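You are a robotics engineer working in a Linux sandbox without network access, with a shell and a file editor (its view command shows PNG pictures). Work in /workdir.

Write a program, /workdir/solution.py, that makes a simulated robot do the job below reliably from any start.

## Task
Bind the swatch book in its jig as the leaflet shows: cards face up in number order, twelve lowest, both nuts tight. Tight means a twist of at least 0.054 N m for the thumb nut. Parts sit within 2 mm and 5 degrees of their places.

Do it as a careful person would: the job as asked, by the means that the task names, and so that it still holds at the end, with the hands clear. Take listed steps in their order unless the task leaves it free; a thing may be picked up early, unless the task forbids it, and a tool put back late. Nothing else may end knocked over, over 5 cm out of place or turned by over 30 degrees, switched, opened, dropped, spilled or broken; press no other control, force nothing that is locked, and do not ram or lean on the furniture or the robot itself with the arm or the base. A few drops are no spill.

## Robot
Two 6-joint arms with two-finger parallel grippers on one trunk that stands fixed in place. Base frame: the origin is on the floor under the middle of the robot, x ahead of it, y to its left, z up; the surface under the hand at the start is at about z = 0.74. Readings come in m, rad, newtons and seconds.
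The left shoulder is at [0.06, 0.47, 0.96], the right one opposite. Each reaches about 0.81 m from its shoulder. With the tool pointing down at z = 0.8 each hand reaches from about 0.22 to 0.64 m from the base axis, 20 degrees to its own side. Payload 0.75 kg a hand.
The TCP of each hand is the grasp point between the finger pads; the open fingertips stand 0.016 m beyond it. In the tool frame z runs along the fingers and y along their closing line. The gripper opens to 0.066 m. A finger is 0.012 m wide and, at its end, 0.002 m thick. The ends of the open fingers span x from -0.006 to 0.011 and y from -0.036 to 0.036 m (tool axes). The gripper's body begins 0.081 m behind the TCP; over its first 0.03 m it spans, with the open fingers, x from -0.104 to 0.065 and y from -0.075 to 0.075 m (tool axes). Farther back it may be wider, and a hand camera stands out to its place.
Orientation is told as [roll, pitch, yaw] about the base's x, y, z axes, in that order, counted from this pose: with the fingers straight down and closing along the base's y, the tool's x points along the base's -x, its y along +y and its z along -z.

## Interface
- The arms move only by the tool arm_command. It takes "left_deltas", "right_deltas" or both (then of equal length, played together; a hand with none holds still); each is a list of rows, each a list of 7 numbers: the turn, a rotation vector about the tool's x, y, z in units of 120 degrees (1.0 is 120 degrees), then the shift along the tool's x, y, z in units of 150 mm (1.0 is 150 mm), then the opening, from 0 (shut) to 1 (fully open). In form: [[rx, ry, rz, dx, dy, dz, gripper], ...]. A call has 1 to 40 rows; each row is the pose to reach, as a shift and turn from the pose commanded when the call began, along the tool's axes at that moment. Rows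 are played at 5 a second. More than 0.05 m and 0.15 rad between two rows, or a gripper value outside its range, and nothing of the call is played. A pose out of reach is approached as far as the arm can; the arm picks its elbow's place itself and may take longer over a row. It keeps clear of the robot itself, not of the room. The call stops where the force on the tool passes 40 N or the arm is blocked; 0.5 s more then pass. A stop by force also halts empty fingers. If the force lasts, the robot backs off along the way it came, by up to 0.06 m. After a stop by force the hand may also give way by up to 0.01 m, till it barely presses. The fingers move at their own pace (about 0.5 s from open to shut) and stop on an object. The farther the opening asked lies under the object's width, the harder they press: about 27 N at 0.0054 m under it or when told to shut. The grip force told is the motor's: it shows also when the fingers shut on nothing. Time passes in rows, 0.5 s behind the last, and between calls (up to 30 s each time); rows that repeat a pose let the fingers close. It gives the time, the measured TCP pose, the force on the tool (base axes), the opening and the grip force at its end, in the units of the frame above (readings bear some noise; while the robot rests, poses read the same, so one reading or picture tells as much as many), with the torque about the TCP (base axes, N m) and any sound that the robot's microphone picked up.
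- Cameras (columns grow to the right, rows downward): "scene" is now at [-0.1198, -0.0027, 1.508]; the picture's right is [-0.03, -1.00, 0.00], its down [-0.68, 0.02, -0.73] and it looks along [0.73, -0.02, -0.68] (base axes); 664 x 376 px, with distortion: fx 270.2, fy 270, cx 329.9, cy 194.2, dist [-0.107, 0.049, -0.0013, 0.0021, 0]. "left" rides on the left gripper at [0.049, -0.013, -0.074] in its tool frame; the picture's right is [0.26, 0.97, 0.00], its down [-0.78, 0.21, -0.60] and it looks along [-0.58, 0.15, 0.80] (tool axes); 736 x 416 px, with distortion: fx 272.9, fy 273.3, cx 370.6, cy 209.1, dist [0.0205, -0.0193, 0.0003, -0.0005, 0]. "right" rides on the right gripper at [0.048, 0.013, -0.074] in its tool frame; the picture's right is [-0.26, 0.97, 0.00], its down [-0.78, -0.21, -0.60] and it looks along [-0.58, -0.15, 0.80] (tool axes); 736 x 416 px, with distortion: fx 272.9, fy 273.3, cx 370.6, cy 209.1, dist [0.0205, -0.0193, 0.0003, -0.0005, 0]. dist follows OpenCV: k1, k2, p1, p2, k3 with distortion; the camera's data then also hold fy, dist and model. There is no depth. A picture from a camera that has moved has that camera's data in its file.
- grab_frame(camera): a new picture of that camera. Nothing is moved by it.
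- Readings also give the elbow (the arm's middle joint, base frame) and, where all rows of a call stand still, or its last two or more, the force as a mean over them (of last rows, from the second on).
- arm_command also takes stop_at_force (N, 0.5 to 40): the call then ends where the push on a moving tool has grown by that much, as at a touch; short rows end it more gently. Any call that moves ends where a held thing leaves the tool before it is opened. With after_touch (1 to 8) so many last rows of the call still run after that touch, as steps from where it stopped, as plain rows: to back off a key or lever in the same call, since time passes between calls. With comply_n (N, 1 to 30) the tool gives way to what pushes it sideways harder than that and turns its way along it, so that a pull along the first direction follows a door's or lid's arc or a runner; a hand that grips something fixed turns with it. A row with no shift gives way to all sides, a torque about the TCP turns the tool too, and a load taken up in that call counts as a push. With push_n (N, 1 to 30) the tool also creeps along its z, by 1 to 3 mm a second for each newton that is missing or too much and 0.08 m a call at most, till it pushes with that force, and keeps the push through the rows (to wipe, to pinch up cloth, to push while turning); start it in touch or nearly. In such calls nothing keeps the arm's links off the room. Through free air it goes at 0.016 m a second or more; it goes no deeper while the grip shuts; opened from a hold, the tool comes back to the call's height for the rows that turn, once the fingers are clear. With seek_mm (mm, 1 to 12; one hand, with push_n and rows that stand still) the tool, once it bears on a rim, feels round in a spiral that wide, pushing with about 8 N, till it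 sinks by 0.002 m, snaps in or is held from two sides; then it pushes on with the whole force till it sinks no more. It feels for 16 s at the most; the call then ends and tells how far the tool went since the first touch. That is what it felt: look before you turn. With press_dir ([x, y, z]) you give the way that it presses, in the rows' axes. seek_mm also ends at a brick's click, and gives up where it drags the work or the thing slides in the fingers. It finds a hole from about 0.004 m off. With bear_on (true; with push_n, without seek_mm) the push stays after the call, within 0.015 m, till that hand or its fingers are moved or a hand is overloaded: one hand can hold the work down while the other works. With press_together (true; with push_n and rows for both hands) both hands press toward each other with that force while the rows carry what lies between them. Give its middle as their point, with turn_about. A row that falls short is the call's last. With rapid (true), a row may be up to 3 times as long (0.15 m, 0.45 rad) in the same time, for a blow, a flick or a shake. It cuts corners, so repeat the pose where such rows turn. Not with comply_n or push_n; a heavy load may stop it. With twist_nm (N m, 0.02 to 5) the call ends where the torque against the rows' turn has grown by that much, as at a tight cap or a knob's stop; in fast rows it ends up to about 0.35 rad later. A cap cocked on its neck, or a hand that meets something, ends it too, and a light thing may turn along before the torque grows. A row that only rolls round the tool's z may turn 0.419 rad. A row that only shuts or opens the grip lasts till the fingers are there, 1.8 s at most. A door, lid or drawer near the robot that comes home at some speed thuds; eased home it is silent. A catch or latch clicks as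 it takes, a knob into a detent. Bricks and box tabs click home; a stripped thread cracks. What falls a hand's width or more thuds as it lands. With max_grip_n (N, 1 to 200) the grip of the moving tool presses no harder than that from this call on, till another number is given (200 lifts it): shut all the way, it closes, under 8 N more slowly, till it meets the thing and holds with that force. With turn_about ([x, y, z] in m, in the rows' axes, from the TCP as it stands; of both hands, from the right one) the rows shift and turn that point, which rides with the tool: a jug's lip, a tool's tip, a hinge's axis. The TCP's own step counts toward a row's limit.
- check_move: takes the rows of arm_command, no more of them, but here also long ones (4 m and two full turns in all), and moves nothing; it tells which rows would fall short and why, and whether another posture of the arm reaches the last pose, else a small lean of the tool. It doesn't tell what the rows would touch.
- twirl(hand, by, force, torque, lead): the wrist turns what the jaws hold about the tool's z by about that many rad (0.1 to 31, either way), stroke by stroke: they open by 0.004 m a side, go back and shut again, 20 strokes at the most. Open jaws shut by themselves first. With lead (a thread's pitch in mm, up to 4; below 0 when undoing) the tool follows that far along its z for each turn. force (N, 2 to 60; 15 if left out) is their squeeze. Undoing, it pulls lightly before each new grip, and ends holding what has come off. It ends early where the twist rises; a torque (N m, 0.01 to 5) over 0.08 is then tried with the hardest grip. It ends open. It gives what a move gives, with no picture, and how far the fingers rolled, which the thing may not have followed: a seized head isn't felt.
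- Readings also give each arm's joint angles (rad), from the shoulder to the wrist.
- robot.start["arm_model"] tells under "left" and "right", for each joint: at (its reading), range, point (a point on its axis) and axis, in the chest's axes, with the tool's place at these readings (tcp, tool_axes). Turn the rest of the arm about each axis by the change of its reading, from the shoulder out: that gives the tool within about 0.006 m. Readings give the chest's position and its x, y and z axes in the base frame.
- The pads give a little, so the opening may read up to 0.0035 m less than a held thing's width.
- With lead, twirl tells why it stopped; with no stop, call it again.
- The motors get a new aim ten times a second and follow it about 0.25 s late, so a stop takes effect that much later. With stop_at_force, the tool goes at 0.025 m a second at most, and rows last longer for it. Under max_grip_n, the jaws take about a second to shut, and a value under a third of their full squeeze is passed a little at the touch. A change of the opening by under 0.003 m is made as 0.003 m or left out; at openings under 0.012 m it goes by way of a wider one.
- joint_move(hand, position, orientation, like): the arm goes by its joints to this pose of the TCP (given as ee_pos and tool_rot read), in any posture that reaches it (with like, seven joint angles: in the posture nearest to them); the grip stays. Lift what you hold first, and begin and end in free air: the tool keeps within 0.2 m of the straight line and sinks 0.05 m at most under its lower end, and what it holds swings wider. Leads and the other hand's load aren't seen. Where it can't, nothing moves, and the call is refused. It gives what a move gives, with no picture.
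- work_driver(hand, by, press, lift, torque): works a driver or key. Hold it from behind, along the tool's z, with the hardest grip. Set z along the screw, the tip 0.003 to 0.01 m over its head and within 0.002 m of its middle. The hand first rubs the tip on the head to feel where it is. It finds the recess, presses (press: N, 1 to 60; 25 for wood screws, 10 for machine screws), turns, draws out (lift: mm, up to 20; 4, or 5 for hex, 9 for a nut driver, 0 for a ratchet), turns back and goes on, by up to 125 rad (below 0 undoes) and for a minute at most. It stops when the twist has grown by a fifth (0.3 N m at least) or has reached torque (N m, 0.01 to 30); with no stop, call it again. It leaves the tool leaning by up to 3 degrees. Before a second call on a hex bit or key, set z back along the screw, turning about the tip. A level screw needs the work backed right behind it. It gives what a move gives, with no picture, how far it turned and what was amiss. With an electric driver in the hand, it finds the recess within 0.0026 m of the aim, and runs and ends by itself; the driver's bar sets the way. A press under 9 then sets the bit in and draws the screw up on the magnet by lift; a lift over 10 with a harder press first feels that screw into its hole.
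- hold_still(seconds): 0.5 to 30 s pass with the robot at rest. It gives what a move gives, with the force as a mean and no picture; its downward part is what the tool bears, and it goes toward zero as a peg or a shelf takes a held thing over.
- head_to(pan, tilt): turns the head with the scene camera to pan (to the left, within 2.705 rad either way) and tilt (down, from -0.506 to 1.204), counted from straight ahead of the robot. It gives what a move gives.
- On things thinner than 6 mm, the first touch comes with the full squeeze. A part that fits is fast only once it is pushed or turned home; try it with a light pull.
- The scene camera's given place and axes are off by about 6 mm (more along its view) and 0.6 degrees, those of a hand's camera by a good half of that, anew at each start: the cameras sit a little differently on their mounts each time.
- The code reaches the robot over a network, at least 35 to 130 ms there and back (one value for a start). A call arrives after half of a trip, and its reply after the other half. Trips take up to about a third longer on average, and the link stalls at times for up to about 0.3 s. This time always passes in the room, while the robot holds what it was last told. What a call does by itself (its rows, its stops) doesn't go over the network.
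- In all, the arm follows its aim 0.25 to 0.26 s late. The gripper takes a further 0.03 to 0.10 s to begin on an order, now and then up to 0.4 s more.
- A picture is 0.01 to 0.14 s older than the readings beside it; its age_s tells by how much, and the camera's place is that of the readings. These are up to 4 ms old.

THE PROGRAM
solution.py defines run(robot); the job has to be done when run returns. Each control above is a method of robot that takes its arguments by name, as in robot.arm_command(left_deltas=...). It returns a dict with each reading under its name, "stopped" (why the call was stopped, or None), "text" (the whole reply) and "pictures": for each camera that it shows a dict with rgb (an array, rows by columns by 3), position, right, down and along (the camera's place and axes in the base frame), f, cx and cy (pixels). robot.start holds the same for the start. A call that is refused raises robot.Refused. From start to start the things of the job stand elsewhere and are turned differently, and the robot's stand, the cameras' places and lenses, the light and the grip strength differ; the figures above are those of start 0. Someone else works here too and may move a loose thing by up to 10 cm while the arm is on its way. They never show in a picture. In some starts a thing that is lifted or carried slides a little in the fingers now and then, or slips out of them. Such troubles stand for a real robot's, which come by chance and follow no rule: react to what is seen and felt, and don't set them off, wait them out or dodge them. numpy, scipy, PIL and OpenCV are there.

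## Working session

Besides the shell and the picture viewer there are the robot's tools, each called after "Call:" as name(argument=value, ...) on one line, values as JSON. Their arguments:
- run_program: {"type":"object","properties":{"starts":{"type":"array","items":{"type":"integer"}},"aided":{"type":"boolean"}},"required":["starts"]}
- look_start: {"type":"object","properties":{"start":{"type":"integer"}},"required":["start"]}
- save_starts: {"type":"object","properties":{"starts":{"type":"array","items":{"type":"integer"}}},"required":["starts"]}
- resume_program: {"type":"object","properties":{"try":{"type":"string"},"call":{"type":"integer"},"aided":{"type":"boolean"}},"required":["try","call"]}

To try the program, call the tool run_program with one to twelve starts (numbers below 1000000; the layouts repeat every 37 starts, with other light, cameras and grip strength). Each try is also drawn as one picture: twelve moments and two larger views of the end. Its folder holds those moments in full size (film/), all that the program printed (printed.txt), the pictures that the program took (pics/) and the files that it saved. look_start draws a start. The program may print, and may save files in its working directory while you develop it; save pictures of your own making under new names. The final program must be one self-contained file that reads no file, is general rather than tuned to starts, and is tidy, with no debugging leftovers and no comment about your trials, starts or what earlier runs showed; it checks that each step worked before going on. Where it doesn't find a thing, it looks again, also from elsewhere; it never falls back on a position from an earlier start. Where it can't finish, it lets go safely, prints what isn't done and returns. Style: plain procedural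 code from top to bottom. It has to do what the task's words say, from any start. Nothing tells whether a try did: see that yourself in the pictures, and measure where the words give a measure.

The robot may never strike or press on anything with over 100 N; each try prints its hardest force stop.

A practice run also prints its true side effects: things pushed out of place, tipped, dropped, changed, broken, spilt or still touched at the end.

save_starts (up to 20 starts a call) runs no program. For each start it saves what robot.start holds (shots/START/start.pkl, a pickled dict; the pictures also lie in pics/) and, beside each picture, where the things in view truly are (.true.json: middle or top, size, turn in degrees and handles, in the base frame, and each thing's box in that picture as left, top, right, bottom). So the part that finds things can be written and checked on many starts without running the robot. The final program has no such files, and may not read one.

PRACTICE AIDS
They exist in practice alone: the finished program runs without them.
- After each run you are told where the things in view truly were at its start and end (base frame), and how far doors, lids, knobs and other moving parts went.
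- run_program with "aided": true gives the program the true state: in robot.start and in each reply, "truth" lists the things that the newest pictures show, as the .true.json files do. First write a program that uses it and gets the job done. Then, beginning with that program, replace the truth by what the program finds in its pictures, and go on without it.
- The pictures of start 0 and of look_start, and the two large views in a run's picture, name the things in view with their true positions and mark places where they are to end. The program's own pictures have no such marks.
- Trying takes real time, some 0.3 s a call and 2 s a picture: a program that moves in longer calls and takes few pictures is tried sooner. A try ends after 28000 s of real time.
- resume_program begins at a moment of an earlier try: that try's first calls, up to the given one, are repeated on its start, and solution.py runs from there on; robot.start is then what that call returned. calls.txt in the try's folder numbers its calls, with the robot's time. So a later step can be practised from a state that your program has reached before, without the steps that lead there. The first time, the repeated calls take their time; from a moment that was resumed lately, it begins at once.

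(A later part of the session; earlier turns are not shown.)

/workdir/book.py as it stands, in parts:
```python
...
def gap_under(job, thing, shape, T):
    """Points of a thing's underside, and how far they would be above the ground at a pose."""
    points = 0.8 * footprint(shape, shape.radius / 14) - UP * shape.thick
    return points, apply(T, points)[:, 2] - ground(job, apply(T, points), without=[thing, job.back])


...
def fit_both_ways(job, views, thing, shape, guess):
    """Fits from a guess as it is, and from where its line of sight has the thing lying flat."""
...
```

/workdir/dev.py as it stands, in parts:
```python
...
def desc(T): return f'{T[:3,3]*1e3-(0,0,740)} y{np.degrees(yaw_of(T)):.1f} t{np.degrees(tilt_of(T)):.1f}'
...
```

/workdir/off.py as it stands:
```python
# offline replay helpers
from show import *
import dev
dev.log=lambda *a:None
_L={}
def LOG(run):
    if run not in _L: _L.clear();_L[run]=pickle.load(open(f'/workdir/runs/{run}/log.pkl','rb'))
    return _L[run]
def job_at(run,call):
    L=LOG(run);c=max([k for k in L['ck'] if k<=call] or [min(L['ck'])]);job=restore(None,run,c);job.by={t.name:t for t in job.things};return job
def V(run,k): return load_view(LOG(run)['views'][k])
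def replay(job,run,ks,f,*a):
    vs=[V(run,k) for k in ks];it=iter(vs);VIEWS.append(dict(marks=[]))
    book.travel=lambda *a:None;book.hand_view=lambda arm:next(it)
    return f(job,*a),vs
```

```bash
cd /workdir; tail -19 dry.out | cut -c1-150; for r in 184 162 149; do echo == $r; grep "TROUBLE\|POCKET\|PULL\|DONE" runs/038_start$r/log.txt | cut -c1-120; done
```

```text
18 13s >jigL-45 bacR(3) ~spiR ~firR froR spiR(7) ~firR ~firL firL ~secR ~secL secL >>jigL49
19 7s bacR ~spiR >lefL28 froR spiR firR secR >lefL-28
20 8s >jigL-30 ~bacR bacR(5) 2R(3) froR(3) spiL ~firR firL ~secR secL >>jigL34
21 24s >jigL(4)-95 ~bacR(11) bacR(3) >lefL-38 ~spiR ~firR >rigR-68 froR spiR(7) ~firR(9) firL ~secR(9) secL >>jigL99 >lefL38 >rigR68
22 15s >jigR-25 ~bacR bacR ~spiR ~firR froR spiR firR secR >>jigR29
23 12s ~spiR >jigR-105 bacR 4L(4) froR spiR firR ~secR(3) secL >>jigR109
24 6s bacR(4) ~firR froR spiR(6) ~firR firL ~secR secL(4)
25 20s >jigL(4)-95 bacR(7) >lefL-58 ~spiR >rigR-78 froR spiR(7) ~firR(7) firL ~secR(7) secL >>jigL99 >lefL58 >rigR78
26 19s >jigL-45 bacR(3) ~spiR ~secR froR spiR(7) ~firL firL ~secR ~secL secL >>jigL49
27 5s >jigL-30 bacR(7) 2R(3) froR(3) spiL ~firR firL ~secR(5) secL >>jigL34
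28 5s bacR(4) froR spiL ~firR(4) firL ~secR secL(4)
29 17s >jigR-155 bacR(5) >lefL-58 froR(6) spiR(5) firR ~secR(4) secL >>jigR159 >lefL58
30 6s bacR(4) froR spiL ~firR firL ~secR secL(4)
31 8s >jigR-155 bacR(7) 4L(4) froR(5) spiR ~firR firR ~secR(4) secL >>jigR159
32 13s >jigR-155 bacR(7) 11L(4) ~spiR ~secR >lefL-78 >rigR-68 froR spiR firR ~secR secL >>jigR159 >lefL78 >rigR68
33 6s >jigR-25 bacR ~spiR ~secR ~firR froR spiR firR secR >>jigR29
34 14s >jigL-80 bacR(5) ~spiR 2R(3) froR(3) ~spiR(4) spiL ~firR firL ~secR(4) secL >>jigL84
35 22s >jigR-155 ~bacR(5) bacR >lefL-48 froR(6) spiR >>firR ~firR firR ~secR(4) secL >>jigR159 >lefL48
36 20s >jigL-80 ~secR(4) ~bacR bacR(5) 2R(3) froR(4) >>spiR ~spiR(6) spiL ~firR firL ~secR secL >>jigL84
== 184
[445 717s r933 v119] TROUBLE stopped in row 6 (left hand): the held thing left the tool; trying again
[515 818s r1119 v136] TROUBLE the card 2 does not lie in its place; trying again
[644 1038s r1337 v168] POCKET [-0.37 -0.07] -0.6
[662 1071s r1407 v171] POCKET [ 0.12 -0.72] 1.5
[671 1088s r1416 v172] TROUBLE the fingers have missed the first nut; trying again
[735 1190s r1593 v186] PULL True [-0.91  0.49  1.18]
[908 1399s r2097 v203] PULL False [-0.6  -0.53  4.81]
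[925 1418s r2134 v206] PULL False [ 0.2  -0.73  4.12]
[938 1433s r2165 v209] PULL False [-0.6  -0.34  4.29]
[958 1454s r2223 v212] PULL True [-1.11  0.48  1.87]
[1073 1600s r2586 v222] POCKET [-0.68  1.56] -0.2
[1091 1634s r2666 v225] POCKET [-0.75  1.38] -0.3
[1108 1668s r2725 v228] POCKET [0.23 1.22] -0.5
[1125 1706s r2785 v232] DONE
== 162
[678 1053s r1421 v160] POCKET [0.05 0.58] -0.4
[700 1091s r1490 v163] POCKET [0.79 0.36] -0.1
[734 1134s r1570 v168] PULL False [1.22 0.8  9.16]
[756 1156s r1624 v171] PULL False [0.91 0.9  6.48]
[776 1177s r1662 v174] PULL False [-0.4 -0.4  4.2]
[792 1193s r1696 v177] PULL False [-0.6  -0.5   5.21]
[795 1197s r1700 v178] TROUBLE the first nut sits askew in the fingers; trying again
[827 1252s r1740 v186] TROUBLE the first nut sits askew in the fingers; trying again
[869 1320s r1817 v196] PULL False [1.01 0.8  6.87]
[883 1336s r1860 v199] PULL True [ 0.41 -0.8   3.39]
[1036 1519s r2299 v212] PULL True [ 0.2  -0.89  1.91]
[1181 1703s r2875 v222] POCKET [-0.68  0.13] -0.5
[1213 1768s r2954 v227] DONE
== 149
[611 936s r1333 v140] POCKET [-0.47  0.36] 0.1
[629 971s r1396 v143] POCKET [-0.31  0.38] 0.3
[651 1000s r1456 v148] PULL True [-0.19 -0.4   3.  ]
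[824 1220s r2049 v165] PULL True [-0.49  0.    1.6 ]
[950 1378s r2458 v175] POCKET [-0.04  0.64] -0.5
[968 1417s r2518 v179] DONE
```

```bash
cd /workdir; cut -c1-190 runs/038_start160/log.txt | grep -v "settle\|inhand" | head -90
```

```text
[56 102s r120 v25] SURVEY 12 common 8
[60 111s r126 v27] close jig 0.92 s0.92/0.92/0.90 [535.51 -93.93  19.13] y89.6 t0.2  true [535. -90.  17.] y90.0 t0
[67 126s r141 v30] close back cover 0.92 s0.92/0.98/0.90 [ 738.32 -412.87    6.52] y19.1 t3.6  true [ 742. -407.   30.] y20.0 t3
[71 134s r150 v32] close front cover 0.98 s0.98/0.98/0.96 [ 653.02 -275.61   16.39] y88.3 t1.4  true [ 654. -271.   15.] y89.0 t0
[75 144s r160 v34] close first nut 0.00 none [ 0.55 -0.22  0.77] 
[79 152s r168 v36] close second nut 0.00 none [ 0.55 -0.21  0.75] 
[85 162s r180 v39] close spine bar 0.00 s0.48/0.48/1.00 [ 0.48 -0.26  0.76]  true [428.  41.   2.] y-16.0 t0
[89 172s r189 v41] close first nut 0.97 s0.97/0.97/1.00 [ 331.92 -330.06   10.77] y-0.0 t0.1 
[93 182s r199 v43] close second nut 0.98 s0.98/0.98/1.00 [ 340.19 -266.89   10.79] y-0.0 t0.1 
[99 193s r211 v46] close spine bar 0.00 s0.55/0.68/1.00 [ 0.64 -0.3   0.76]  true [428.  41.   2.] y-16.0 t0
[110 215s r228 v51] close spine bar 0.93 s0.93/0.98/1.00 [429.04  38.22   4.3 ] y163.2 t7.0  true [428.  41.   2.] y-16.0 t0
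[110 215s r228 v51] CHECKPOINT found real 228s
[114 224s r235 v53] close jig 0.91 s0.91/0.91/0.79 [535.2  -93.81  19.61] y89.6 t0.6  true [535. -90.  17.] y90.0 t0
[114 224s r235 v53] TAKE jig right cost1.0 lean20 at [0.   0.   3.11] w48 o66
[123 242s r247 v53] lower 1 [ 0.05  0.74 -0.38]
[127 250s r256 v53] shove [-135.    0.] [-134.74   -1.79]
[134 266s r269 v55] close jig 0.94 s0.95/0.95/0.66 [401.08 -95.39  19.17] y89.1 t0.4  true [401. -93.  17.] y90.0 t0
[134 266s r269 v55] CHECKPOINT drawn real 269s
[134 266s r274 v55] TAKE back cover right cost9.7 lean35 at [-10.    0.   -0.3] w56 o66
[137 279s r283 v56] sight back cover True s0.90/0.96/0.89 [ 738.05 -412.86    6.11] y19.1 t3.3 d [-0.27  0.01 -0.41]  true [ 742. -407.   30.] y20.0 t3 
[141 285s r286 v56] lower 1 [ 0.01  3.11 -0.43]
[151 298s r303 v58] lower 2 [0.97 1.74 2.42]
[154 301s r308 v59] sight back cover True s0.95/0.95/0.89 [ 399.45 -370.55    8.64] y88.8 t0.1 d [-0.51  0.12 -0.36]  true [ 402. -369.   33.] y89.0 t0 
[154 301s r308 v59] TAKE back cover right cost1.0 lean0 at [54.  0. 16.] w41 o63
[157 311s r315 v60] sight back cover True s0.92/0.92/1.00 [ 398.88 -371.97    8.26] y88.9 t0.3 d [-0.57 -1.42 -0.38]  true [ 402. -369.   33.] y89.0 t0 
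[161 317s r319 v60] lower 2 [ 1.24  0.54 -0.68]
[166 324s r329 v62] sight jig True s1.00/1.00/0.40 [400.82 -94.72  18.87] y89.2 t0.4 d [-0.26  0.67 -0.31]  true [401. -93.  17.] y90.0 t0 
[173 333s r339 v62] lower 1 [ 0.34 -0.75 -0.17]
[176 335s r343 v63] lower 2 [ 0.22 -0.66 -1.77]
[179 338s r346 v64] sight back cover True s0.86/0.83/0.91 [400.98 -94.52  31.35] y89.1 t0.2 d [ 0.06  0.21 -0.52]  true [401. -92.  55.] y90.0 t0 
[179 338s r346 v64] CHECKPOINT back cover real 346s
[179 338s r346 v64] TAKE card 12 left cost1.8 lean25 at [25.    0.   -4.01] w56 o66
[182 348s r354 v65] sight card 12 True s0.99/0.99/0.80 [477.28 139.25  17.17] y84.2 t0.2 d [ 0.05 -0.74  0.17]  true [475. 143.  15.] y85.0 t0 [0.26 0.26 0.28]
[189 357s r360 v65] lower 2 [-0.05 -0.7  -1.77]
[194 363s r371 v67] posts True d [ 0.08 -1.17  0.52] y89.2 z31.7 1.00/0.8 0.48/0.9 1.00/0.8 0.47/0.9 1.00/0.8
[199 371s r383 v67] lower 1 [-0.56 -0.01 -1.24]
[202 375s r389 v68] lower 2 [-0.26 -0.33  1.08]
[205 377s r392 v69] sight card 12 True s0.93/0.99/0.62 [400.71 -95.36  34.81] y89.0 t0.2 d [-0.46  0.33  0.07]  true [401. -92.  32.] y90.0 t0 [0.31 0.32 0.34]
[205 377s r392 v69] CHECKPOINT card 12 real 392s
[205 377s r395 v69] TAKE spine bar left cost1.6 lean5 at [ 0.    0.   -2.09] w18 o32
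[208 384s r400 v70] sight spine bar True s0.87/0.93/0.95 [429.33  37.83   4.01] y163.1 t7.0 d [ 0.3  -0.39 -0.29]  true [428.  41.   2.] y-16.0 t0 
[212 390s r404 v70] lower 2 [ 0.67 -1.35  3.04]
[213 392s r407 v70] TROUBLE the fingers have missed the spine bar; trying again
[213 392s r407 v70] CHECKPOINT upset real 407s
[220 408s r419 v72] close card 12 1.00 s1.00/1.00/0.70 [400.99 -94.65  34.81] y89.1 t0.0  true [401. -92.  32.] y90.0 t0
[223 415s r425 v73] BOARD left board [-0.9  -0.02] 0.0
[227 422s r432 v75] close spine bar 0.00 s0.15/0.38/0.84 [0.43 0.04 0.74]  true [427.  41.   9.] y163.0 t90
[231 430s r442 v77] close spine bar 0.00 s0.47/0.59/0.50 [0.43 0.04 0.74]  true [427.  41.   9.] y163.0 t90
[237 441s r452 v80] close spine bar 0.00 s0.38/0.47/1.00 [0.42 0.29 0.76]  true [427.  41.   9.] y163.0 t90
[244 456s r466 v83] close spine bar 0.00 s0.50/0.50/1.00 [ 0.48 -0.26  0.76]  true [427.  41.   9.] y163.0 t90
[267 507s r512 v92] close spine bar 0.00 s0.52/0.56/0.54 [0.41 0.16 0.76]  true [427.  41.   9.] y163.0 t90
[273 518s r523 v95] close spine bar 0.00 s0.28/0.28/0.73 [0.47 0.3  0.76]  true [427.  41.   9.] y163.0 t90
[288 544s r547 v101] close spine bar 0.00 s0.00/0.00/0.00 [ 0.46 -0.41  0.76]  true [427.  41.   9.] y163.0 t90
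[294 555s r557 v104] close spine bar 0.00 s0.12/0.37/0.28 [ 0.44 -0.18  0.77]  true [427.  41.   9.] y163.0 t90
[300 566s r568 v107] close spine bar 0.00 s0.33/0.65/1.00 [ 0.67 -0.3   0.74]  true [427.  41.   9.] y163.0 t90
[351 680s r664 v128] close spine bar 0.00 s0.47/0.47/0.75 [0.39 0.16 0.76]  true [427.  41.   9.] y163.0 t90
[358 697s r679 v131] close spine bar 0.00 s0.29/0.29/1.00 [ 0.5  -0.26  0.76]  true [427.  41.   9.] y163.0 t90
[368 721s r700 v135] close spine bar 0.00 s0.47/0.59/1.00 [ 0.64 -0.3   0.75]  true [427.  41.   9.] y163.0 t90
[374 734s r713 v138] close spine bar 0.00 s0.41/0.57/0.52 [ 0.36 -0.02  0.83]  true [427.  41.   9.] y163.0 t90
[394 773s r745 v147] TROUBLE not found: spine bar; trying again
[394 773s r745 v147] CHECKPOINT upset real 745s
[398 782s r752 v149] close card 12 1.00 s1.00/1.00/0.71 [401.06 -94.65  34.81] y89.1 t0.0  true [401. -92.  32.] y90.0 t0
[401 789s r757 v150] BOARD left board [0.37 0.28] 0.0
[405 796s r763 v152] close spine bar 0.00 s0.18/0.44/0.83 [0.43 0.04 0.74]  true [427.  41.   9.] y163.0 t90
[409 805s r772 v154] close spine bar 0.00 s0.55/0.59/0.50 [0.43 0.04 0.74]  true [427.  41.   9.] y163.0 t90
[418 824s r788 v158] close spine bar 0.00 s0.36/0.36/1.00 [ 0.48 -0.26  0.77]  true [427.  41.   9.] y163.0 t90
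[427 842s r805 v162] close spine bar 0.00 s0.65/0.65/0.77 [0.41 0.16 0.76]  true [427.  41.   9.] y163.0 t90
[462 910s r863 v176] close spine bar 0.00 s0.45/0.56/0.98 [ 0.64 -0.3   0.75]  true [427.  41.   9.] y163.0 t90
[511 1019s r955 v196] close spine bar 0.00 s0.32/0.40/0.93 [0.43 0.31 0.76]  true [427.  41.   9.] y163.0 t90
[520 1039s r972 v200] close spine bar 0.00 s0.30/0.32/0.92 [ 0.5  -0.26  0.76]  true [427.  41.   9.] y163.0 t90
[530 1063s r991 v204] close spine bar 0.00 s0.56/0.70/1.00 [ 0.64 -0.3   0.75]  true [427.  41.   9.] y163.0 t90
[536 1076s r1003 v207] close spine bar 0.00 s0.19/0.56/0.68 [ 0.36 -0.02  0.83]  true [427.  41.   9.] y163.0 t90
[556 1114s r1032 v216] TROUBLE not found: spine bar; trying again
[556 1114s r1032 v216] CHECKPOINT upset real 1032s
[560 1122s r1040 v218] close card 12 1.00 s1.00/1.00/0.70 [401.07 -94.53  34.81] y89.2 t0.0  true [401. -92.  32.] y90.0 t0
[563 1130s r1045 v219] BOARD left board [-0.12 -0.65] -0.1
[567 1137s r1051 v221] close card 11 1.00 s1.00/1.00/0.75 [655.84 273.    16.89] y84.3 t0.0  true [652. 278.  15.] y85.0 t0
[567 1137s r1057 v221] TAKE spine bar left cost3.4 lean5 at [ 0.   10.   -2.09] w18 o32
[569 1149s r1065 v222] sight spine bar False s0.10/0.23/0.96 [429.33  37.83   4.01] y163.1 t7.0 d [0. 0. 0.]  true [427.  41.   9.] y163.0 t90 
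[569 1149s r1065 v222] TROUBLE the spine bar is not where it was; trying again
[569 1149s r1065 v222] CHECKPOINT upset real 1065s
[576 1165s r1077 v224] close card 12 1.00 s1.00/1.00/0.70 [400.89 -94.75  34.81] y89.1 t0.0  true [401. -92.  32.] y90.0 t0
[579 1172s r1082 v225] BOARD left board [0.2  0.32] 0.0
[583 1179s r1089 v227] close spine bar 0.00 s0.12/0.29/1.00 [0.43 0.04 0.74]  true [427.  41.   9.] y163.0 t90
[587 1188s r1098 v229] close spine bar 0.71 s0.71/0.76/1.00 [ 485.97 -258.44   20.44] y1.9 t8.2  true [427.  41.   9.] y163.0 t90
[587 1188s r1103 v229] TAKE spine bar right cost9.3 lean25 at [ 0.    0.   -0.51] w18 o24
[590 1203s r1114 v230] sight spine bar False s0.35/0.34/0.93 [ 485.97 -258.44   20.44] y1.9 t8.2 d [0. 0. 0.]  true [427.  41.   9.] y163.0 t90 
[590 1203s r1114 v230] TROUBLE the spine bar is not where it was; trying again
[590 1203s r1114 v230] CHECKPOINT upset real 1114s
[596 1215s r1123 v232] close card 12 1.00 s1.00/1.00/0.67 [400.99 -94.66  34.81] y89.1 t0.0  true [401. -92.  32.] y90.0 t0
```

```bash
cd /workdir; cat show.py | head -40; CROP=1 python show.py 038_start160 2 1 51 70 74 75 2>&1 | tail -3; cat src/d_shapes.py
```

```text
# show.py run cols scale idx...   (views from log.pkl, with mask outline and fits); env CROP=x0,y0,x1,y1
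from dev import *
import os
def outline(v,sc=1):
    im=cv2.resize(v.rgb.astype(np.uint8),None,fx=sc,fy=sc,interpolation=cv2.INTER_AREA if sc<1 else cv2.INTER_CUBIC)
    for s,T in getattr(v,'marks',[])*(not os.environ.get('PLAIN')):
        shape=SH[s] if isinstance(s,str) else (posts_shape if s<.041 else barred_posts_shape)(HOLES,s)
        for e in shape.edges(apply(inv(T),v.T[:3,3])):
            for u in project(v,apply(T,e[:,:3])): cv2.circle(im,tuple(((u+.5)*sc-.5).round().astype(int)),int(sc>=1),(0,255,0) if isinstance(s,str) else (255,0,255),-1)
    return im
def grid(ims,cols,out):
    H=max(i.shape[0] for i in ims);W=max(i.shape[1] for i in ims);M=np.zeros(((len(ims)+cols-1)//cols*H,cols*W,3),np.uint8)
    for k,i in enumerate(ims): M[k//cols*H:k//cols*H+i.shape[0],k%cols*W:k%cols*W+i.shape[1]]=i
    cv2.imwrite(out,M[...,::-1])
if __name__=='__main__':
    L=pickle.load(open(f'runs/{sys.argv[1]}/log.pkl','rb'));cols=int(sys.argv[2]);sc=float(sys.argv[3]);ims=[]
    idx=[]
    for a in sys.argv[4:]: idx+=list(range(*map(int,a.split(':')))) if ':' in a else [int(a)]
    for k in idx:
        v=load_view(L['views'][k]);im=outline(v,sc)
        if os.environ.get('CROP'): a,b,c,d=(int(int(x)*sc) for x in os.environ['CROP'].split(','));im=im[b:d,a:c].copy()
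        cv2.putText(im,f'{k} {v.side} {v.tag}',(4,im.shape[0]-6),0,.5,(255,0,255),1);ims.append(im)
    grid(ims,cols,'pics/m.png')
    if os.environ.get('CROP'): a,b,c,d=(int(int(x)*sc) for x in os.environ['CROP'].split(','));im=im[b:d,a:c].copy()
                               ^^^^^^^
ValueError: not enough values to unpack (expected 4, got 1)
# ---------------------------------------------------------------- the things of the job

LENGTH, WIDTH, THICK = 130 * MM, 56 * MM, 3 * MM                # of cards and covers
HOLES = np.array([[54, 18, 0], [54, -18, 0]]) * MM
HOLE_RADIUS = 3.25 * MM
POST_HEIGHT, POST_RADIUS = 50 * MM, 2.5 * MM
BAR_THICK, NUT_HEIGHT, NUT_RADIUS = 4 * MM, 10 * MM, 7.5 * MM
JIG_BASE, JIG_BED, JIG_WALLS = 18 * MM, 10 * MM, 16 * MM        # the base's height, and heights over the base
BOARD_TOP, RAIL_TOP = TABLE + 6 * MM, TABLE + 14 * MM
ON_RAILS = RAIL_TOP + THICK

# Rectangles in a part's frame: x from, x to, y from, y to.
PLATE = np.array([-LENGTH, LENGTH, -WIDTH, WIDTH]) / 2
SWATCH = np.array([-37, 39, -23.2, 12.8]) * MM
COVER_PICTURE = np.array([-56.5, 0, -20.4, 20.4]) * MM
BAR_PLATE = np.array([-9, 9, -28, 28]) * MM
JIG_PLATE = np.array([-85, 85, -60, 60]) * MM
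JIG_STRIPE = np.array([76, 81, -34, 34]) * MM


def inside(x, y, box, margin=0.0):
    return (x > box[0] - margin) & (x < box[1] + margin) & (y > box[2] - margin) & (y < box[3] + margin)


def hole_edges(holes):
    return np.vstack([ring_edge(hole, HOLE_RADIUS, 16) for hole in holes])


def nut_edges(eye):
    return [cylinder_edges(-UP * 0.3 * MM, NUT_RADIUS, NUT_HEIGHT - 0.6 * MM, eye, 32),
            ring_edge(np.zeros(3), NUT_RADIUS - 0.5 * MM, 32), ring_edge(np.zeros(3), POST_RADIUS + 0.2 * MM, 16)]


def lying_nut_edges(eye):
    """The outline of a lying nut's round side; its faces mirror the room and hardly show."""
    angles = np.arctan2(eye[2] + NUT_RADIUS, eye[1]) + np.linspace(-80, 80, 9) * DEG
    arc = (NUT_RADIUS - 0.3 * MM) * np.stack([0 * angles, np.cos(angles), np.sin(angles)], 1) - UP * NUT_RADIUS
    corners = np.vstack([arc + (4.5 * MM, 0, 0), arc[::-1] - (4.5 * MM, 0, 0)])
    return [np.vstack([line_edge(a, b, 1 * MM) for a, b in zip(corners, np.roll(corners, -1, 0))])]


def post_edges(eye, posts=HOLES, stack=0.0):
    """The outline of the back cover's posts above a stack of that height."""
    height = POST_HEIGHT - 0.5 * MM
    return np.vstack([cylinder_edges(post + UP * height, POST_RADIUS, height - stack, eye, 12) for post in posts])


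def stripe_edges(eye):
    """The outline of the jig's red stripe, as far as the wall beside it leaves it in sight."""
    edges, share = box_edges(*JIG_STRIPE, spacing=2 * MM), JIG_WALLS / max(eye[2], 2 * JIG_WALLS)
    shown_from = (73 * MM - eye[0] * share) / (1 - share)
    return edges[(edges[:, 0] > shown_from) & (shown_from < JIG_STRIPE[1] - 1.5 * MM)]


def card_pattern(x, y):
    ink = inside(x, y, SWATCH) * np.interp(x, SWATCH[:2] * (1, -0.4), (0.3, 0.7))
    ink += 0.25 * inside(x, y, np.array([-61, -44, -14, 9]) * MM)
    return 0.4 + 0.6 * inside(x, y, PLATE) - ink, inside(x, y, PLATE, 7 * MM)


def jig_pattern(x, y):
    return 0.4 * inside(x, y, JIG_PLATE) + inside(x, y, JIG_STRIPE), inside(x, y, JIG_PLATE, 12 * MM) & ~inside(x, y, PLATE, 4 * MM)


def bar_pattern(x, y):
    return inside(x, y, BAR_PLATE) * 1.0, inside(x, y, BAR_PLATE, 4 * MM) & (np.hypot(x, abs(y) - 18 * MM) > 4 * MM)


def nut_pattern(x, y):
    r = np.hypot(x, y)
    return (r < NUT_RADIUS) * np.where(r < 3 * MM, 0.6, 1.0), r < NUT_RADIUS + 6 * MM


def finger_shape(opening):
    edges = np.vstack([line_edge(b, a, 2 * MM) for a, b in FINGER_EDGES + (0, opening / 2, 0)])
    return Record(channels=["dark"], edges=lambda eye: [np.vstack([edges, flipped(edges) * (1, -1, 1, 1, -1, 1)])])


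def posts_shape(posts, stack):
    return Record(channels=["colour"], edges=lambda eye: [post_edges(eye, posts, stack)])


def barred_posts_shape(posts, stack):
    """The bar on the posts, in the back cover's frame.  Brass hardly shows on brass, so its holes stand for them."""
    def rims(eye):
        rings = [(post, ring_edge(post + UP * stack, HOLE_RADIUS, 40)) for post in posts]
        return np.vstack([ring[unit(ring[:, :2] - post[:2]) @ unit((eye - post)[:2]) > -0.35] for post, ring in rings])

    outline = box_edges(*BAR_PLATE + HOLES[0, 0] * np.array([1, 1, 0, 0]), z=stack)
    return Record(channels=["colour", "dark"], edges=lambda eye: [outline, rims(eye)])


def brass_share(view, T, box, least_white=0.0):
    """How much of a rectangle looks like brass, be it yellow or agleam."""
    brass, dark, white = (patch(view, name, T, box) for name in ("brass", "dark", "white"))
    agleam = (dark < 0.2) & (brass > np.where(white > least_white, -0.02, 0.1))
    return ((brass > 0.25) | agleam).sum() / max(len(brass), 1)


def nut_brass(view, T):
    """How much a nut's face looks like brass; a white gleam must outshine what is around it."""
    around = patch(view, "white", T, rectangle(0, 0, 44, 44))
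    return brass_share(view, T, rectangle(0, 0, 10, 10), np.percentile(np.r_[around, 0], 75) + 0.18)


def lone_brass(view, T):
    """How much a lying nut's place looks like brass with none beside it."""
    middle = T @ pose(-UP * NUT_RADIUS)
    beside = [brass_share(view, middle, rectangle(14 * np.cos(yaw), 14 * np.sin(yaw), 5, 5)) for yaw in ALL_ROUND[::3]]
    return brass_share(view, middle, rectangle(0, 0, 7, 9), 1.0) * min(1.0, 1.15 - 1.5 * np.mean(beside))


def navy_share(view, T, box):
    navy = patch(view, "navy", T, box)
    return (navy > 0.15).sum() / max(len(navy), 1)


def corners_of(shape):
    return np.array([(x, y, z) for x in shape.box[:2] for y in shape.box[2:] for z in (0, -shape.thick)])


def rectangle(x, y, length, width):
    return np.array([x - length / 2, x + length / 2, y - width / 2, y + width / 2]) * MM


def grip(x, y, yaw, width, depths, cost=0.0, firm=True, inset=0, room=10):
    """Where the fingers go on a part, the camera's side, and how deep under its face they may go, the best first.

    Only a firm grip serves to put the part into the book.  The tips go on by the inset; room is how much wider they open.
    """
    return Record(at=np.array([x, y, 0.0]) * MM, yaw=yaw * DEG, width=width * MM, depths=np.array(depths) * MM, cost=cost,
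                  firm=firm, inset=inset * MM, opening=min((width + room) * MM, FULL_OPENING))


def turns(*yaws, pitches=(0,), depth=0.0):
    """Turns by some yaws and pitches about a point at a depth under a part's face."""
    return [level_pose(0, 0, -depth, yaw * DEG) @ pose(R=turn((0, pitch * DEG, 0))) @ pose(UP * depth)
            for yaw in yaws for pitch in pitches]


# A shape is found by its pattern (values, and where they count) in some channels, on a grid and at some yaws.  It is
# fitted by one set of edges for each of its channels, and known by its stuff.  Its tops are rectangles at some heights.
# A part is lined up by its marks, and may be put down after any of its turns.
ALL_ROUND = np.arange(0, 360, 15) * DEG
PLATE_GRIPS = [grip(x, 0, 0, 56, (6, 4.5, 3), abs(x - 25) / 40) for x in (25, 10, -5, -25)]
CARD = Record(
    pattern=card_pattern, found_in=["white"], radius=80 * MM, grid=4 * MM, yaws=ALL_ROUND, channels=["white"],
    edges=lambda eye: [np.vstack([box_edges(*PLATE), flipped(hole_edges(HOLES)),
                                  flipped(box_edges(*SWATCH, spacing=5 * MM))])],
    stuff=lambda view, T: 1.0, tops=[(0, PLATE)], box=PLATE, thick=THICK, marks=HOLES, turns=turns(0),
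    grips=PLATE_GRIPS, force=10)
FRONT = Record(
    pattern=lambda x, y: (1.0 * inside(x, y, PLATE) - inside(x, y, COVER_PICTURE), inside(x, y, PLATE, 7 * MM)),
    found_in=["only navy", "navy"], radius=80 * MM, grid=4 * MM, yaws=ALL_ROUND, channels=["navy", "white"],
    edges=lambda eye: [box_edges(*PLATE, eye=eye, depth=THICK), box_edges(*COVER_PICTURE)],
    stuff=lambda view, T: navy_share(view, T, rectangle(32, 0, 56, 50)), tops=[(0, PLATE)], box=PLATE,
    thick=THICK, marks=HOLES, turns=turns(0), grips=PLATE_GRIPS, force=10)
BACK = Record(
    pattern=lambda x, y: (1.0 * inside(x, y, PLATE), inside(x, y, PLATE, 10 * MM)),
    found_in=["only navy", "navy"], radius=84 * MM, grid=4 * MM, yaws=ALL_ROUND[:12], channels=["navy", "colour"],
    edges=lambda eye: [box_edges(*PLATE, eye=eye, depth=THICK), post_edges(eye)],
    stuff=lambda view, T: navy_share(view, T, 0.9 * PLATE) ** 2,
    tops=[(0, PLATE)] + [(z * MM, rectangle(54, y, 5, 5)) for y in (18, -18) for z in (20, 35, 50)],
    box=PLATE, thick=THICK, marks=np.array([(x, y, 0) for x in PLATE[:2] for y in PLATE[2:]]), turns=turns(0),
    grips=[grip(54, 0, yaw, 41, (-28, -36), 0, yaw == 0, 12, 22) for yaw in (0, 180)]
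    + [grip(54, y, yaw, 5, (-30, -38), 1.5, False, 12, 18) for y in (18, -18) for yaw in range(0, 360, 30)]
    + [grip(x, 0, yaw, 56, (6, 4.5, 3), 5 - x / 20, False) for x in (20, 5, -10, -25) for yaw in (0, 180)], force=20)
BAR = Record(
    pattern=bar_pattern, found_in=["brass", "dark"], radius=35 * MM, grid=2 * MM, yaws=ALL_ROUND[:12],
    channels=["colour", "colour"],
    edges=lambda eye: [box_edges(*BAR_PLATE, eye=eye, depth=BAR_THICK, spacing=2 * MM), hole_edges(HOLES * (0, 1, 0))],
    stuff=lambda view, T: brass_share(view, T, 0.85 * BAR_PLATE), tops=[(0, BAR_PLATE)], box=BAR_PLATE, thick=BAR_THICK,
    marks=HOLES * (0, 1, 0), turns=turns(0, 180),
    grips=[grip(0, y, yaw, 18, (5, 4, 2.5), abs(y) / 8, room=14) for y in (0, 10, -10, 20, -20) for yaw in (90, 270)]
    + [grip(0, 0, yaw, 56, (5, 4, 2.5), 1.5, False) for yaw in (0, 180)], force=20)
NUT = Record(
    pattern=nut_pattern, found_in=["brass", "dark", "white"], radius=14 * MM, grid=1 * MM, yaws=[0.0],
    channels=["colour"] * 3, edges=nut_edges, stuff=nut_brass,
    tops=[(0, rectangle(0, 0, a, b)) for a, b in ((14, 6), (11, 11), (6, 14))], box=rectangle(0, 0, 14, 14),
    thick=NUT_HEIGHT, marks=np.zeros((1, 3)), turns=turns(*range(0, 360, 45)),
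    grips=[grip(0, 0, yaw, 14, (7.5, 6, 4.5), room=14) for yaw in range(0, 360, 20)], force=15)
LYING_NUT = Record(                             # it is put down so steeply that it tips onto its face
    radius=14 * MM, channels=["colour"], edges=lying_nut_edges, tops=[(0, rectangle(0, 0, 10, 12))],
    stuff=lone_brass, box=rectangle(0, 0, 10, 14), thick=2 * NUT_RADIUS,
    turns=turns(*range(0, 360, 45), pitches=(65, -65), depth=NUT_RADIUS),
    grips=[grip(0, 0, yaw, 14, (12.5,), room=14) for yaw in (0, 180)] + [grip(0, 0, yaw, 10, (10,), 3) for yaw in (90, 270)],
    force=15)
JIG = Record(
    pattern=jig_pattern, found_in=["red"], radius=120 * MM, grid=4 * MM, yaws=np.arange(0, 360, 10) * DEG, channels=["red", "red"],
    edges=lambda eye: [box_edges(*JIG_PLATE, eye=eye, depth=JIG_BASE), stripe_edges(eye)],
    stuff=lambda view, T: 1.0, box=JIG_PLATE, thick=JIG_BASE,
    tops=[(0, JIG_PLATE), (JIG_BED, rectangle(0, 0, 130, 48))] + [(JIG_WALLS, rectangle(x, 0, 5, 68)) for x in (69.5, -69.5)]
    + [(JIG_WALLS, rectangle(x, y, 14, 4)) for x in (60, -60) for y in (32, -32)],
    grips=[grip(x, 0, yaw, 48, (-1.5,), abs(x) / 30, room=18) for x in (0, 20, -20, 35, -35) for yaw in (0, 180)], force=200)
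BOOK_GRIPS = [grip(25, 0, yaw, 56, (42,)) for yaw in (0, 180)]      # on the front cover, down to the back cover
JIG_PUSHES = [grip(0, 72, 90, 60, (10,), room=0)]   # both fingers in front of the jig
SLOTS = np.array([150, 82]) * MM                # from card to card on a board
RAILS = [(x + side * 45, y) for x in (75, -75) for y in (123, 41, -41, -123) for side in (1, -1)]
SHORT_RAILS = [(x, y) for x, y in RAILS if y < 100] + [(53, 123), (97, 123)]     # of the board with the covers
LEAFLET = Record(tops=[(z * MM, rectangle(0, -z / 4 - 50, 340, 100)) for z in (40, 80, 120, 160, 240)], radius=0.25)


def board_shape(rails):
    box = rectangle(0, 0, 300, 322)
    return Record(tops=[(0, box)] + [(RAIL_TOP - BOARD_TOP, rectangle(x, y, 8, 44)) for x, y in rails], box=box, radius=0.23,
                  channels=["red"], edges=lambda eye: [box_edges(*box, eye=eye, depth=BOARD_TOP - TABLE, spacing=6 * MM)],
                  grips=[grip(x, y, yaw, 8, (-2,), abs(x) / 30, room=18) for x, y in rails for yaw in (90, 270)], force=200)
```

```bash
cd /workdir; python show.py 038_start160 2 1 51 70 74 75 2>&1 | tail -3
```

```text
(no output)
```

View /workdir/pics/m.png

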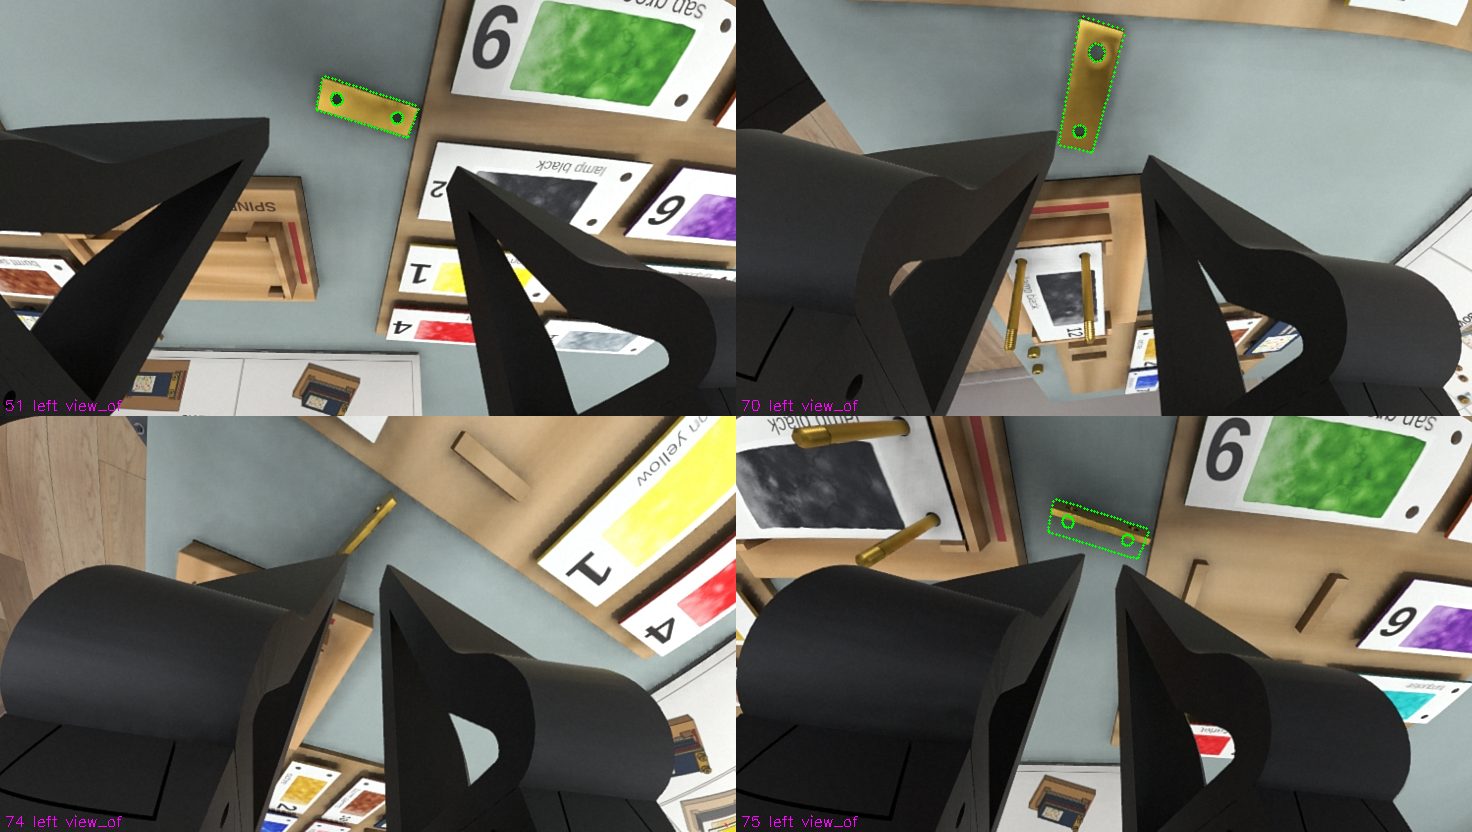

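```bash
cd /workdir; grep -h "spine bar" runs/03[2-8]*/log.txt | grep "sight\|close" | grep -v "0.00 s\|False" | grep -o "\[ *[0-9. -]*\] y[-0-9.]* t[0-9.]* .*true.*" | sed 's/d \[[^]]*\]//' | awk '{print}' | python -c "
import sys,re
for l in sys.stdin:
    n=[float(x) for x in re.findall(r'-?\d+\.?\d*',l)]
    if len(n)>=10 and (n[4]>3 or n[9]>0): print(n[:5],n[5:10])
" | head -50; cat src/c_vision.py | sed -n '/^def box_edges/,$p'
```

```text
[659.72, -198.1, 19.37, -0.9, 16.3] [360.0, -247.0, 7.0, 141.0, 12.0]
[356.17, -242.09, 9.9, 141.6, 7.8] [360.0, -247.0, 7.0, 141.0, 12.0]
[359.66, -275.89, 9.87, 104.6, 9.1] [364.0, -280.0, 6.0, 103.0, 8.0]
[360.37, -275.27, 8.01, 104.2, 6.5] [364.0, -280.0, 6.0, 103.0, 8.0]
[461.39, -158.83, 17.97, 44.1, 23.4] [465.0, -164.0, 17.0, 43.0, 20.0]
[461.74, -158.95, 17.96, 43.4, 23.4] [466.0, -163.0, 17.0, 42.0, 20.0]
[565.36, -91.65, 5.7, 168.4, 6.0] [572.0, -94.0, 5.0, -13.0, 7.0]
[565.15, -91.65, 6.75, 167.9, 9.2] [572.0, -94.0, 5.0, -13.0, 7.0]
[565.05, -91.61, 7.03, 167.4, 6.6] [572.0, -94.0, 5.0, -13.0, 7.0]
[564.9, -90.66, 6.9, 167.6, 6.5] [572.0, -94.0, 5.0, -13.0, 7.0]
[564.43, -92.38, 6.51, 165.4, 10.2] [571.0, -94.0, 5.0, -14.0, 7.0]
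[564.74, -92.2, 6.85, 165.2, 10.2] [571.0, -94.0, 5.0, -14.0, 7.0]
[565.18, -92.44, 3.75, 169.6, 0.1] [571.0, -94.0, 5.0, -14.0, 7.0]
[632.03, -269.34, 20.74, -0.0, 0.0] [366.0, -466.0, 8.0, -17.0, 11.0]
[366.05, -467.66, 9.21, 161.1, 10.0] [366.0, -466.0, 8.0, -17.0, 11.0]
[366.07, -467.43, 9.54, 161.4, 10.1] [366.0, -466.0, 8.0, -17.0, 11.0]
[618.02, -63.52, 8.62, 83.7, 24.5] [618.0, -57.0, 5.0, -96.0, 23.0]
[618.39, -63.68, 8.13, 83.9, 24.5] [618.0, -57.0, 5.0, -96.0, 23.0]
[581.43, -174.68, 20.59, 1.4, 19.2] [617.0, -54.0, 2.0, -92.0, 0.0]
[356.76, -242.41, 9.94, 141.0, 10.5] [360.0, -247.0, 7.0, 141.0, 12.0]
[356.54, -242.25, 9.64, 141.0, 10.5] [360.0, -246.0, 7.0, 141.0, 12.0]
[464.7, -162.65, 19.31, 42.5, 20.4] [465.0, -164.0, 17.0, 43.0, 20.0]
[464.86, -161.76, 19.27, 42.7, 20.4] [466.0, -163.0, 17.0, 42.0, 20.0]
[565.05, -91.27, 4.08, 170.3, 0.1] [572.0, -94.0, 5.0, -13.0, 7.0]
[565.76, -90.25, 3.79, 170.9, 0.1] [572.0, -94.0, 5.0, -13.0, 7.0]
[506.94, -92.75, 7.91, 159.3, 15.1] [516.0, -95.0, 6.0, -22.0, 7.0]
[507.04, -92.64, 7.44, 159.4, 15.1] [516.0, -95.0, 6.0, -22.0, 7.0]
[475.48, -136.82, 21.0, 149.0, 11.6] [477.0, -138.0, 19.0, 149.0, 0.0]
[475.65, -136.58, 20.75, 148.9, 11.6] [477.0, -138.0, 19.0, 149.0, 0.0]
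[565.29, -91.26, 4.09, 170.3, 0.1] [572.0, -94.0, 5.0, -13.0, 7.0]
[566.28, -91.09, 3.85, 171.0, 0.1] [572.0, -94.0, 5.0, -13.0, 7.0]
[342.46, -302.74, 9.42, 146.0, 8.5] [347.0, -303.0, 7.0, -34.0, 13.0]
[342.22, -302.38, 9.04, 146.2, 8.5] [347.0, -303.0, 7.0, -34.0, 13.0]
[516.12, -418.05, 20.14, 134.6, 6.5] [512.0, -418.0, 19.0, -46.0, 8.0]
[515.9, -417.97, 20.08, 134.9, 5.5] [513.0, -418.0, 19.0, -46.0, 8.0]
[429.04, 38.22, 4.3, 163.2, 7.0] [428.0, 41.0, 2.0, -16.0, 0.0]
[429.33, 37.83, 4.01, 163.1, 7.0] [428.0, 41.0, 2.0, -16.0, 0.0]
[485.97, -258.44, 20.44, 1.9, 8.2] [427.0, 41.0, 9.0, 163.0, 90.0]
[619.19, -62.78, 7.49, 83.8, 24.4] [618.0, -57.0, 5.0, -96.0, 23.0]
[618.64, -63.06, 7.41, 83.9, 24.4] [619.0, -57.0, 5.0, -96.0, 23.0]
def box_edges(x0, x1, y0, y1, z=0.0, eye=None, depth=0.0, spacing=3 * MM):
    """The rim of a rectangle; with an eye, the outline of the box of that depth under it."""
    corners = np.array([[x1, y0, z], [x1, y1, z], [x0, y1, z], [x0, y0, z]])
    edges = []
    for a, b in zip(corners, np.roll(corners, -1, 0)):
        near = eye is not None and np.cross(b - a, UP) @ (eye - a) > 0
        edges.append(line_edge(a - UP * depth * near, b - UP * depth * near, spacing))
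    return np.vstack(edges)


def flipped(edges):
    return edges * (1, 1, 1, -1, -1, -1)


def measure_edges(view, name, edges, T, radius):
    """Look for edges in a channel, within a radius of where pose T has them.

    Gives, for the points in sight, their places in the shape, their pixels as found, their normals and strengths.
    """
    at = project(view, apply(T, edges[:, :3]))
    along = unit(project(view, apply(T, edges[:, :3] + 0.1 * MM * edges[:, 3:])) - at)
    normal = np.stack([along[:, 1], -along[:, 0]], 1)
    offsets = np.arange(-radius - 1, radius + 1.01, 0.5)
    pixels = at[:, None] + normal[:, None] * offsets[:, None]
    free, profile = unhidden(view, pixels), sample(channel(view, name), pixels)
    slope = profile[:, 2:] - profile[:, :-2]
    slope = (norm(slope, axis=2) if name == "colour" else slope) * (free[:, 2:] & free[:, :-2]) / CONTRAST
    nearness = 1 - 0.6 * (offsets[2:-2] / radius) ** 2
    crest = (slope[:, 1:-1] >= slope[:, :-2]) & (slope[:, 1:-1] >= slope[:, 2:])
    k = (np.tanh(slope[:, 1:-1] / 3) * crest * nearness).argmax(1) + 1
    low, peak, high = (slope[np.arange(len(k)), k + d] for d in (-1, 0, 1))
    offset = offsets[k + 1] + np.clip(0.25 * (low - high) / np.minimum(low - 2 * peak + high, -1e-6), -0.5, 0.5)
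    middle = len(offsets) // 2
    seen = free[:, middle - 3:middle + 4].all(1)
    return Record(view=view, points=edges[seen, :3], pixels=(at + normal * offset[:, None])[seen], normals=normal[seen],
                  strength=(peak * crest[np.arange(len(k)), k - 1])[seen], count=len(edges))


def fit_edges(views, shape, guess, doubt, close=False, axes=np.eye(3)):
    """The pose that lays the shape's edges on those in the views.  doubt is the guess's standard error along and about the axes.

    The result also tells what share of the edges is in sight, what share of those was found, and the fit's information.
    Of three kinds of edges one may be missing.  Close by, edges are sought farther off and any kind may be out of sight.
    """
    T, kinds = guess, len(shape.channels)
    swell = np.zeros(kinds)                     # by how many pixels each channel's high areas spread
    frame = block_diag(axes, axes, np.eye(kinds))
    prior = frame @ np.diag(np.r_[doubt, [0.4] * kinds] ** -2.0) @ frame.T
    for radius in (14, 9, 5, 3, 2, 2) if close else (8, 5, 3, 2, 2):
        found = [measure_edges(view, name, edges, T, radius) for view in views
                 for name, edges in zip(shape.channels, shape.edges(apply(inv(T), view.T[:3, 3])))]
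        strength = np.concatenate([f.strength for f in found])
        kind = np.eye(kinds)[np.concatenate([np.full(len(f.points), k % kinds) for k, f in enumerate(found)])]
        if len(strength) < 6:
            return Record(T=guess, seen=0.0, support=0.0, information=prior[:6, :6])

        def misses(T):
            return kind @ swell + np.concatenate([((project(f.view, apply(T, f.points)) - f.pixels) * f.normals).sum(1)
                                                  for f in found])

        miss = misses(T)
        J = np.column_stack([(misses(nudged(T, step)) - miss) / 1e-5 for step in 1e-5 * np.eye(6)] + [kind])
        for scale in (radius / 2, radius / 3, radius / 4):
            weight = np.clip(strength, 0, 1) ** 2 / (1 + (miss / scale) ** 2) ** 2 / (2 * scale) ** 2
            information = J.T @ (J * weight[:, None])
            step = -np.linalg.solve(information + prior, J.T @ (weight * miss) + prior @ np.r_[difference(T, guess), swell])
            T, swell = nudged(T, step), swell + step[6:]
            miss = misses(T)
    good = (np.abs(miss) < 1.0 + 0.4 * (close or len(views) > 1)) & (strength > 0.5)
    support = np.sort((good @ kind + 1 + 3 * close) / (kind.sum(0) + 2 + 2 * close))[kinds // 3]
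    return Record(T=T, seen=len(good) / sum(f.count for f in found), support=(support + good.mean()) / 2 if close else support,
                  information=inv(inv(information + prior)[:6, :6]) - prior[:6, :6])
```

```bash
cd /workdir; cat > t21.py <<'E'
from off import *
def show(run,call,ks):
    job=job_at(run,call);bar=job.bar;vs=[V(run,k) for k in ks];T=bar.T;VIEWS.append(dict(marks=[]))
    print(run,desc(T),'roll,pitch',np.degrees(T[2,:2]))
    for views in ([vs[0]],[vs[1]],vs[:2],[vs[-1]]):
        for f in fit_both_ways(job,views,bar,BAR,T):
            pts,gap=gap_under(job,bar,BAR,f.T)
            print(len(views),f'{f.score:.2f} sup{f.support:.2f}',desc(f.T),np.degrees(f.T[2,:2]),'gap',np.percentile(gap,(0,50,100))*1e3)
show('038_start160',110,(50,51,70))
show('035_start112',93,(32,33))
E
python t21.py; grep -h -A3 "TAKE spine bar" runs/03[2-8]*/log.txt | grep "lower" | awk '{print $NF}' | tr '\n' ' '
```

```text
038_start160 [429.04  38.22   4.3 ] y163.2 t7.0 roll,pitch [-7.    0.35]
1 0.75 sup0.93 [429.41  37.38   1.14] y163.2 t10.3 [-9.19  4.55] gap [-5.73 -2.8   0.14]
1 0.83 sup0.83 [428.86  37.81   3.8 ] y163.5 t0.0 [0.   0.01] gap [-0.21 -0.2  -0.19]
1 0.86 sup0.86 [429.38  38.21   3.29] y163.5 t0.6 [ 0.45 -0.34] gap [-0.9  -0.71 -0.52]
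1 0.84 sup0.84 [429.21  38.26   3.87] y163.2 t0.0 [0.02 0.01] gap [-0.14 -0.13 -0.13]
2 0.91 sup0.97 [429.06  38.23   4.42] y163.1 t5.9 [-5.81  1.01] gap [-0.68  0.44  1.56]
2 0.84 sup0.84 [429.01  38.23   4.26] y163.4 t0.0 [0.03 0.04] gap [0.24 0.26 0.27]
1 0.56 sup0.71 [429.39  36.32   0.78] y162.9 t3.9 [-3.55  1.59] gap [-4.28 -3.21 -2.15]
1 0.79 sup0.79 [429.52  37.7    3.92] y163.0 t0.1 [-0.03  0.06] gap [-0.11 -0.08 -0.06]
035_start112 [ 475.48 -136.82   21.  ] y149.0 t11.6 roll,pitch [-11.5    0.37]
1 0.82 sup0.87 [ 476.26 -136.87   18.91] y148.6 t15.8 [-15.56  -0.55] gap [-3.7   7.69 10.97]
1 0.74 sup0.74 [ 476.15 -137.06   20.92] y148.3 t0.0 [ 0.   -0.01] gap [-0.08 10.92 10.93]
1 0.91 sup0.97 [ 475.78 -136.36   18.69] y149.0 t8.6 [-8.43 -1.62] gap [-2.69  8.04  9.73]
1 0.96 sup0.96 [ 475.52 -136.87   20.79] y149.1 t0.0 [ 0.   -0.01] gap [-0.21 10.79 10.8 ]
2 0.93 sup0.98 [ 475.48 -136.83   21.02] y149.0 t10.9 [-10.86   0.16] gap [-0.95 10.18 12.52]
2 0.91 sup0.91 [ 475.63 -136.9    20.96] y149.0 t0.0 [-0.02  0.03] gap [-0.05 10.96 10.98]
1 0.91 sup0.97 [ 475.78 -136.36   18.69] y149.0 t8.6 [-8.43 -1.62] gap [-2.69  8.04  9.73]
1 0.96 sup0.96 [ 475.52 -136.87   20.79] y149.1 t0.0 [ 0.   -0.01] gap [-0.21 10.79 10.8 ]
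0.01] 2.09] 1.98] 2.12] 3.99] 4.17] -0.14] 2.56] 0.46] 1.17] ] 6.81] 6.22] 8.32] 6.92] 8.35] 8.65] 8.46] 8.95] 8.76] ] 0.73] 2.11] 1.82] 1.88] 1.12] 1.48] 1.69] 1.63] 2.14] -1.19] 2.34] 0.49] ] 2.32] 4.92] 0.85] -0.85] 1.13] [2 [1 [-3 4.38] 0.48] 0.93] 1.97] ] 0.37] 1.38] 2.25] 0.47] 1.76] 1.95] 3.04] 1.72] -0.39] 1.48] 2.07] 
```

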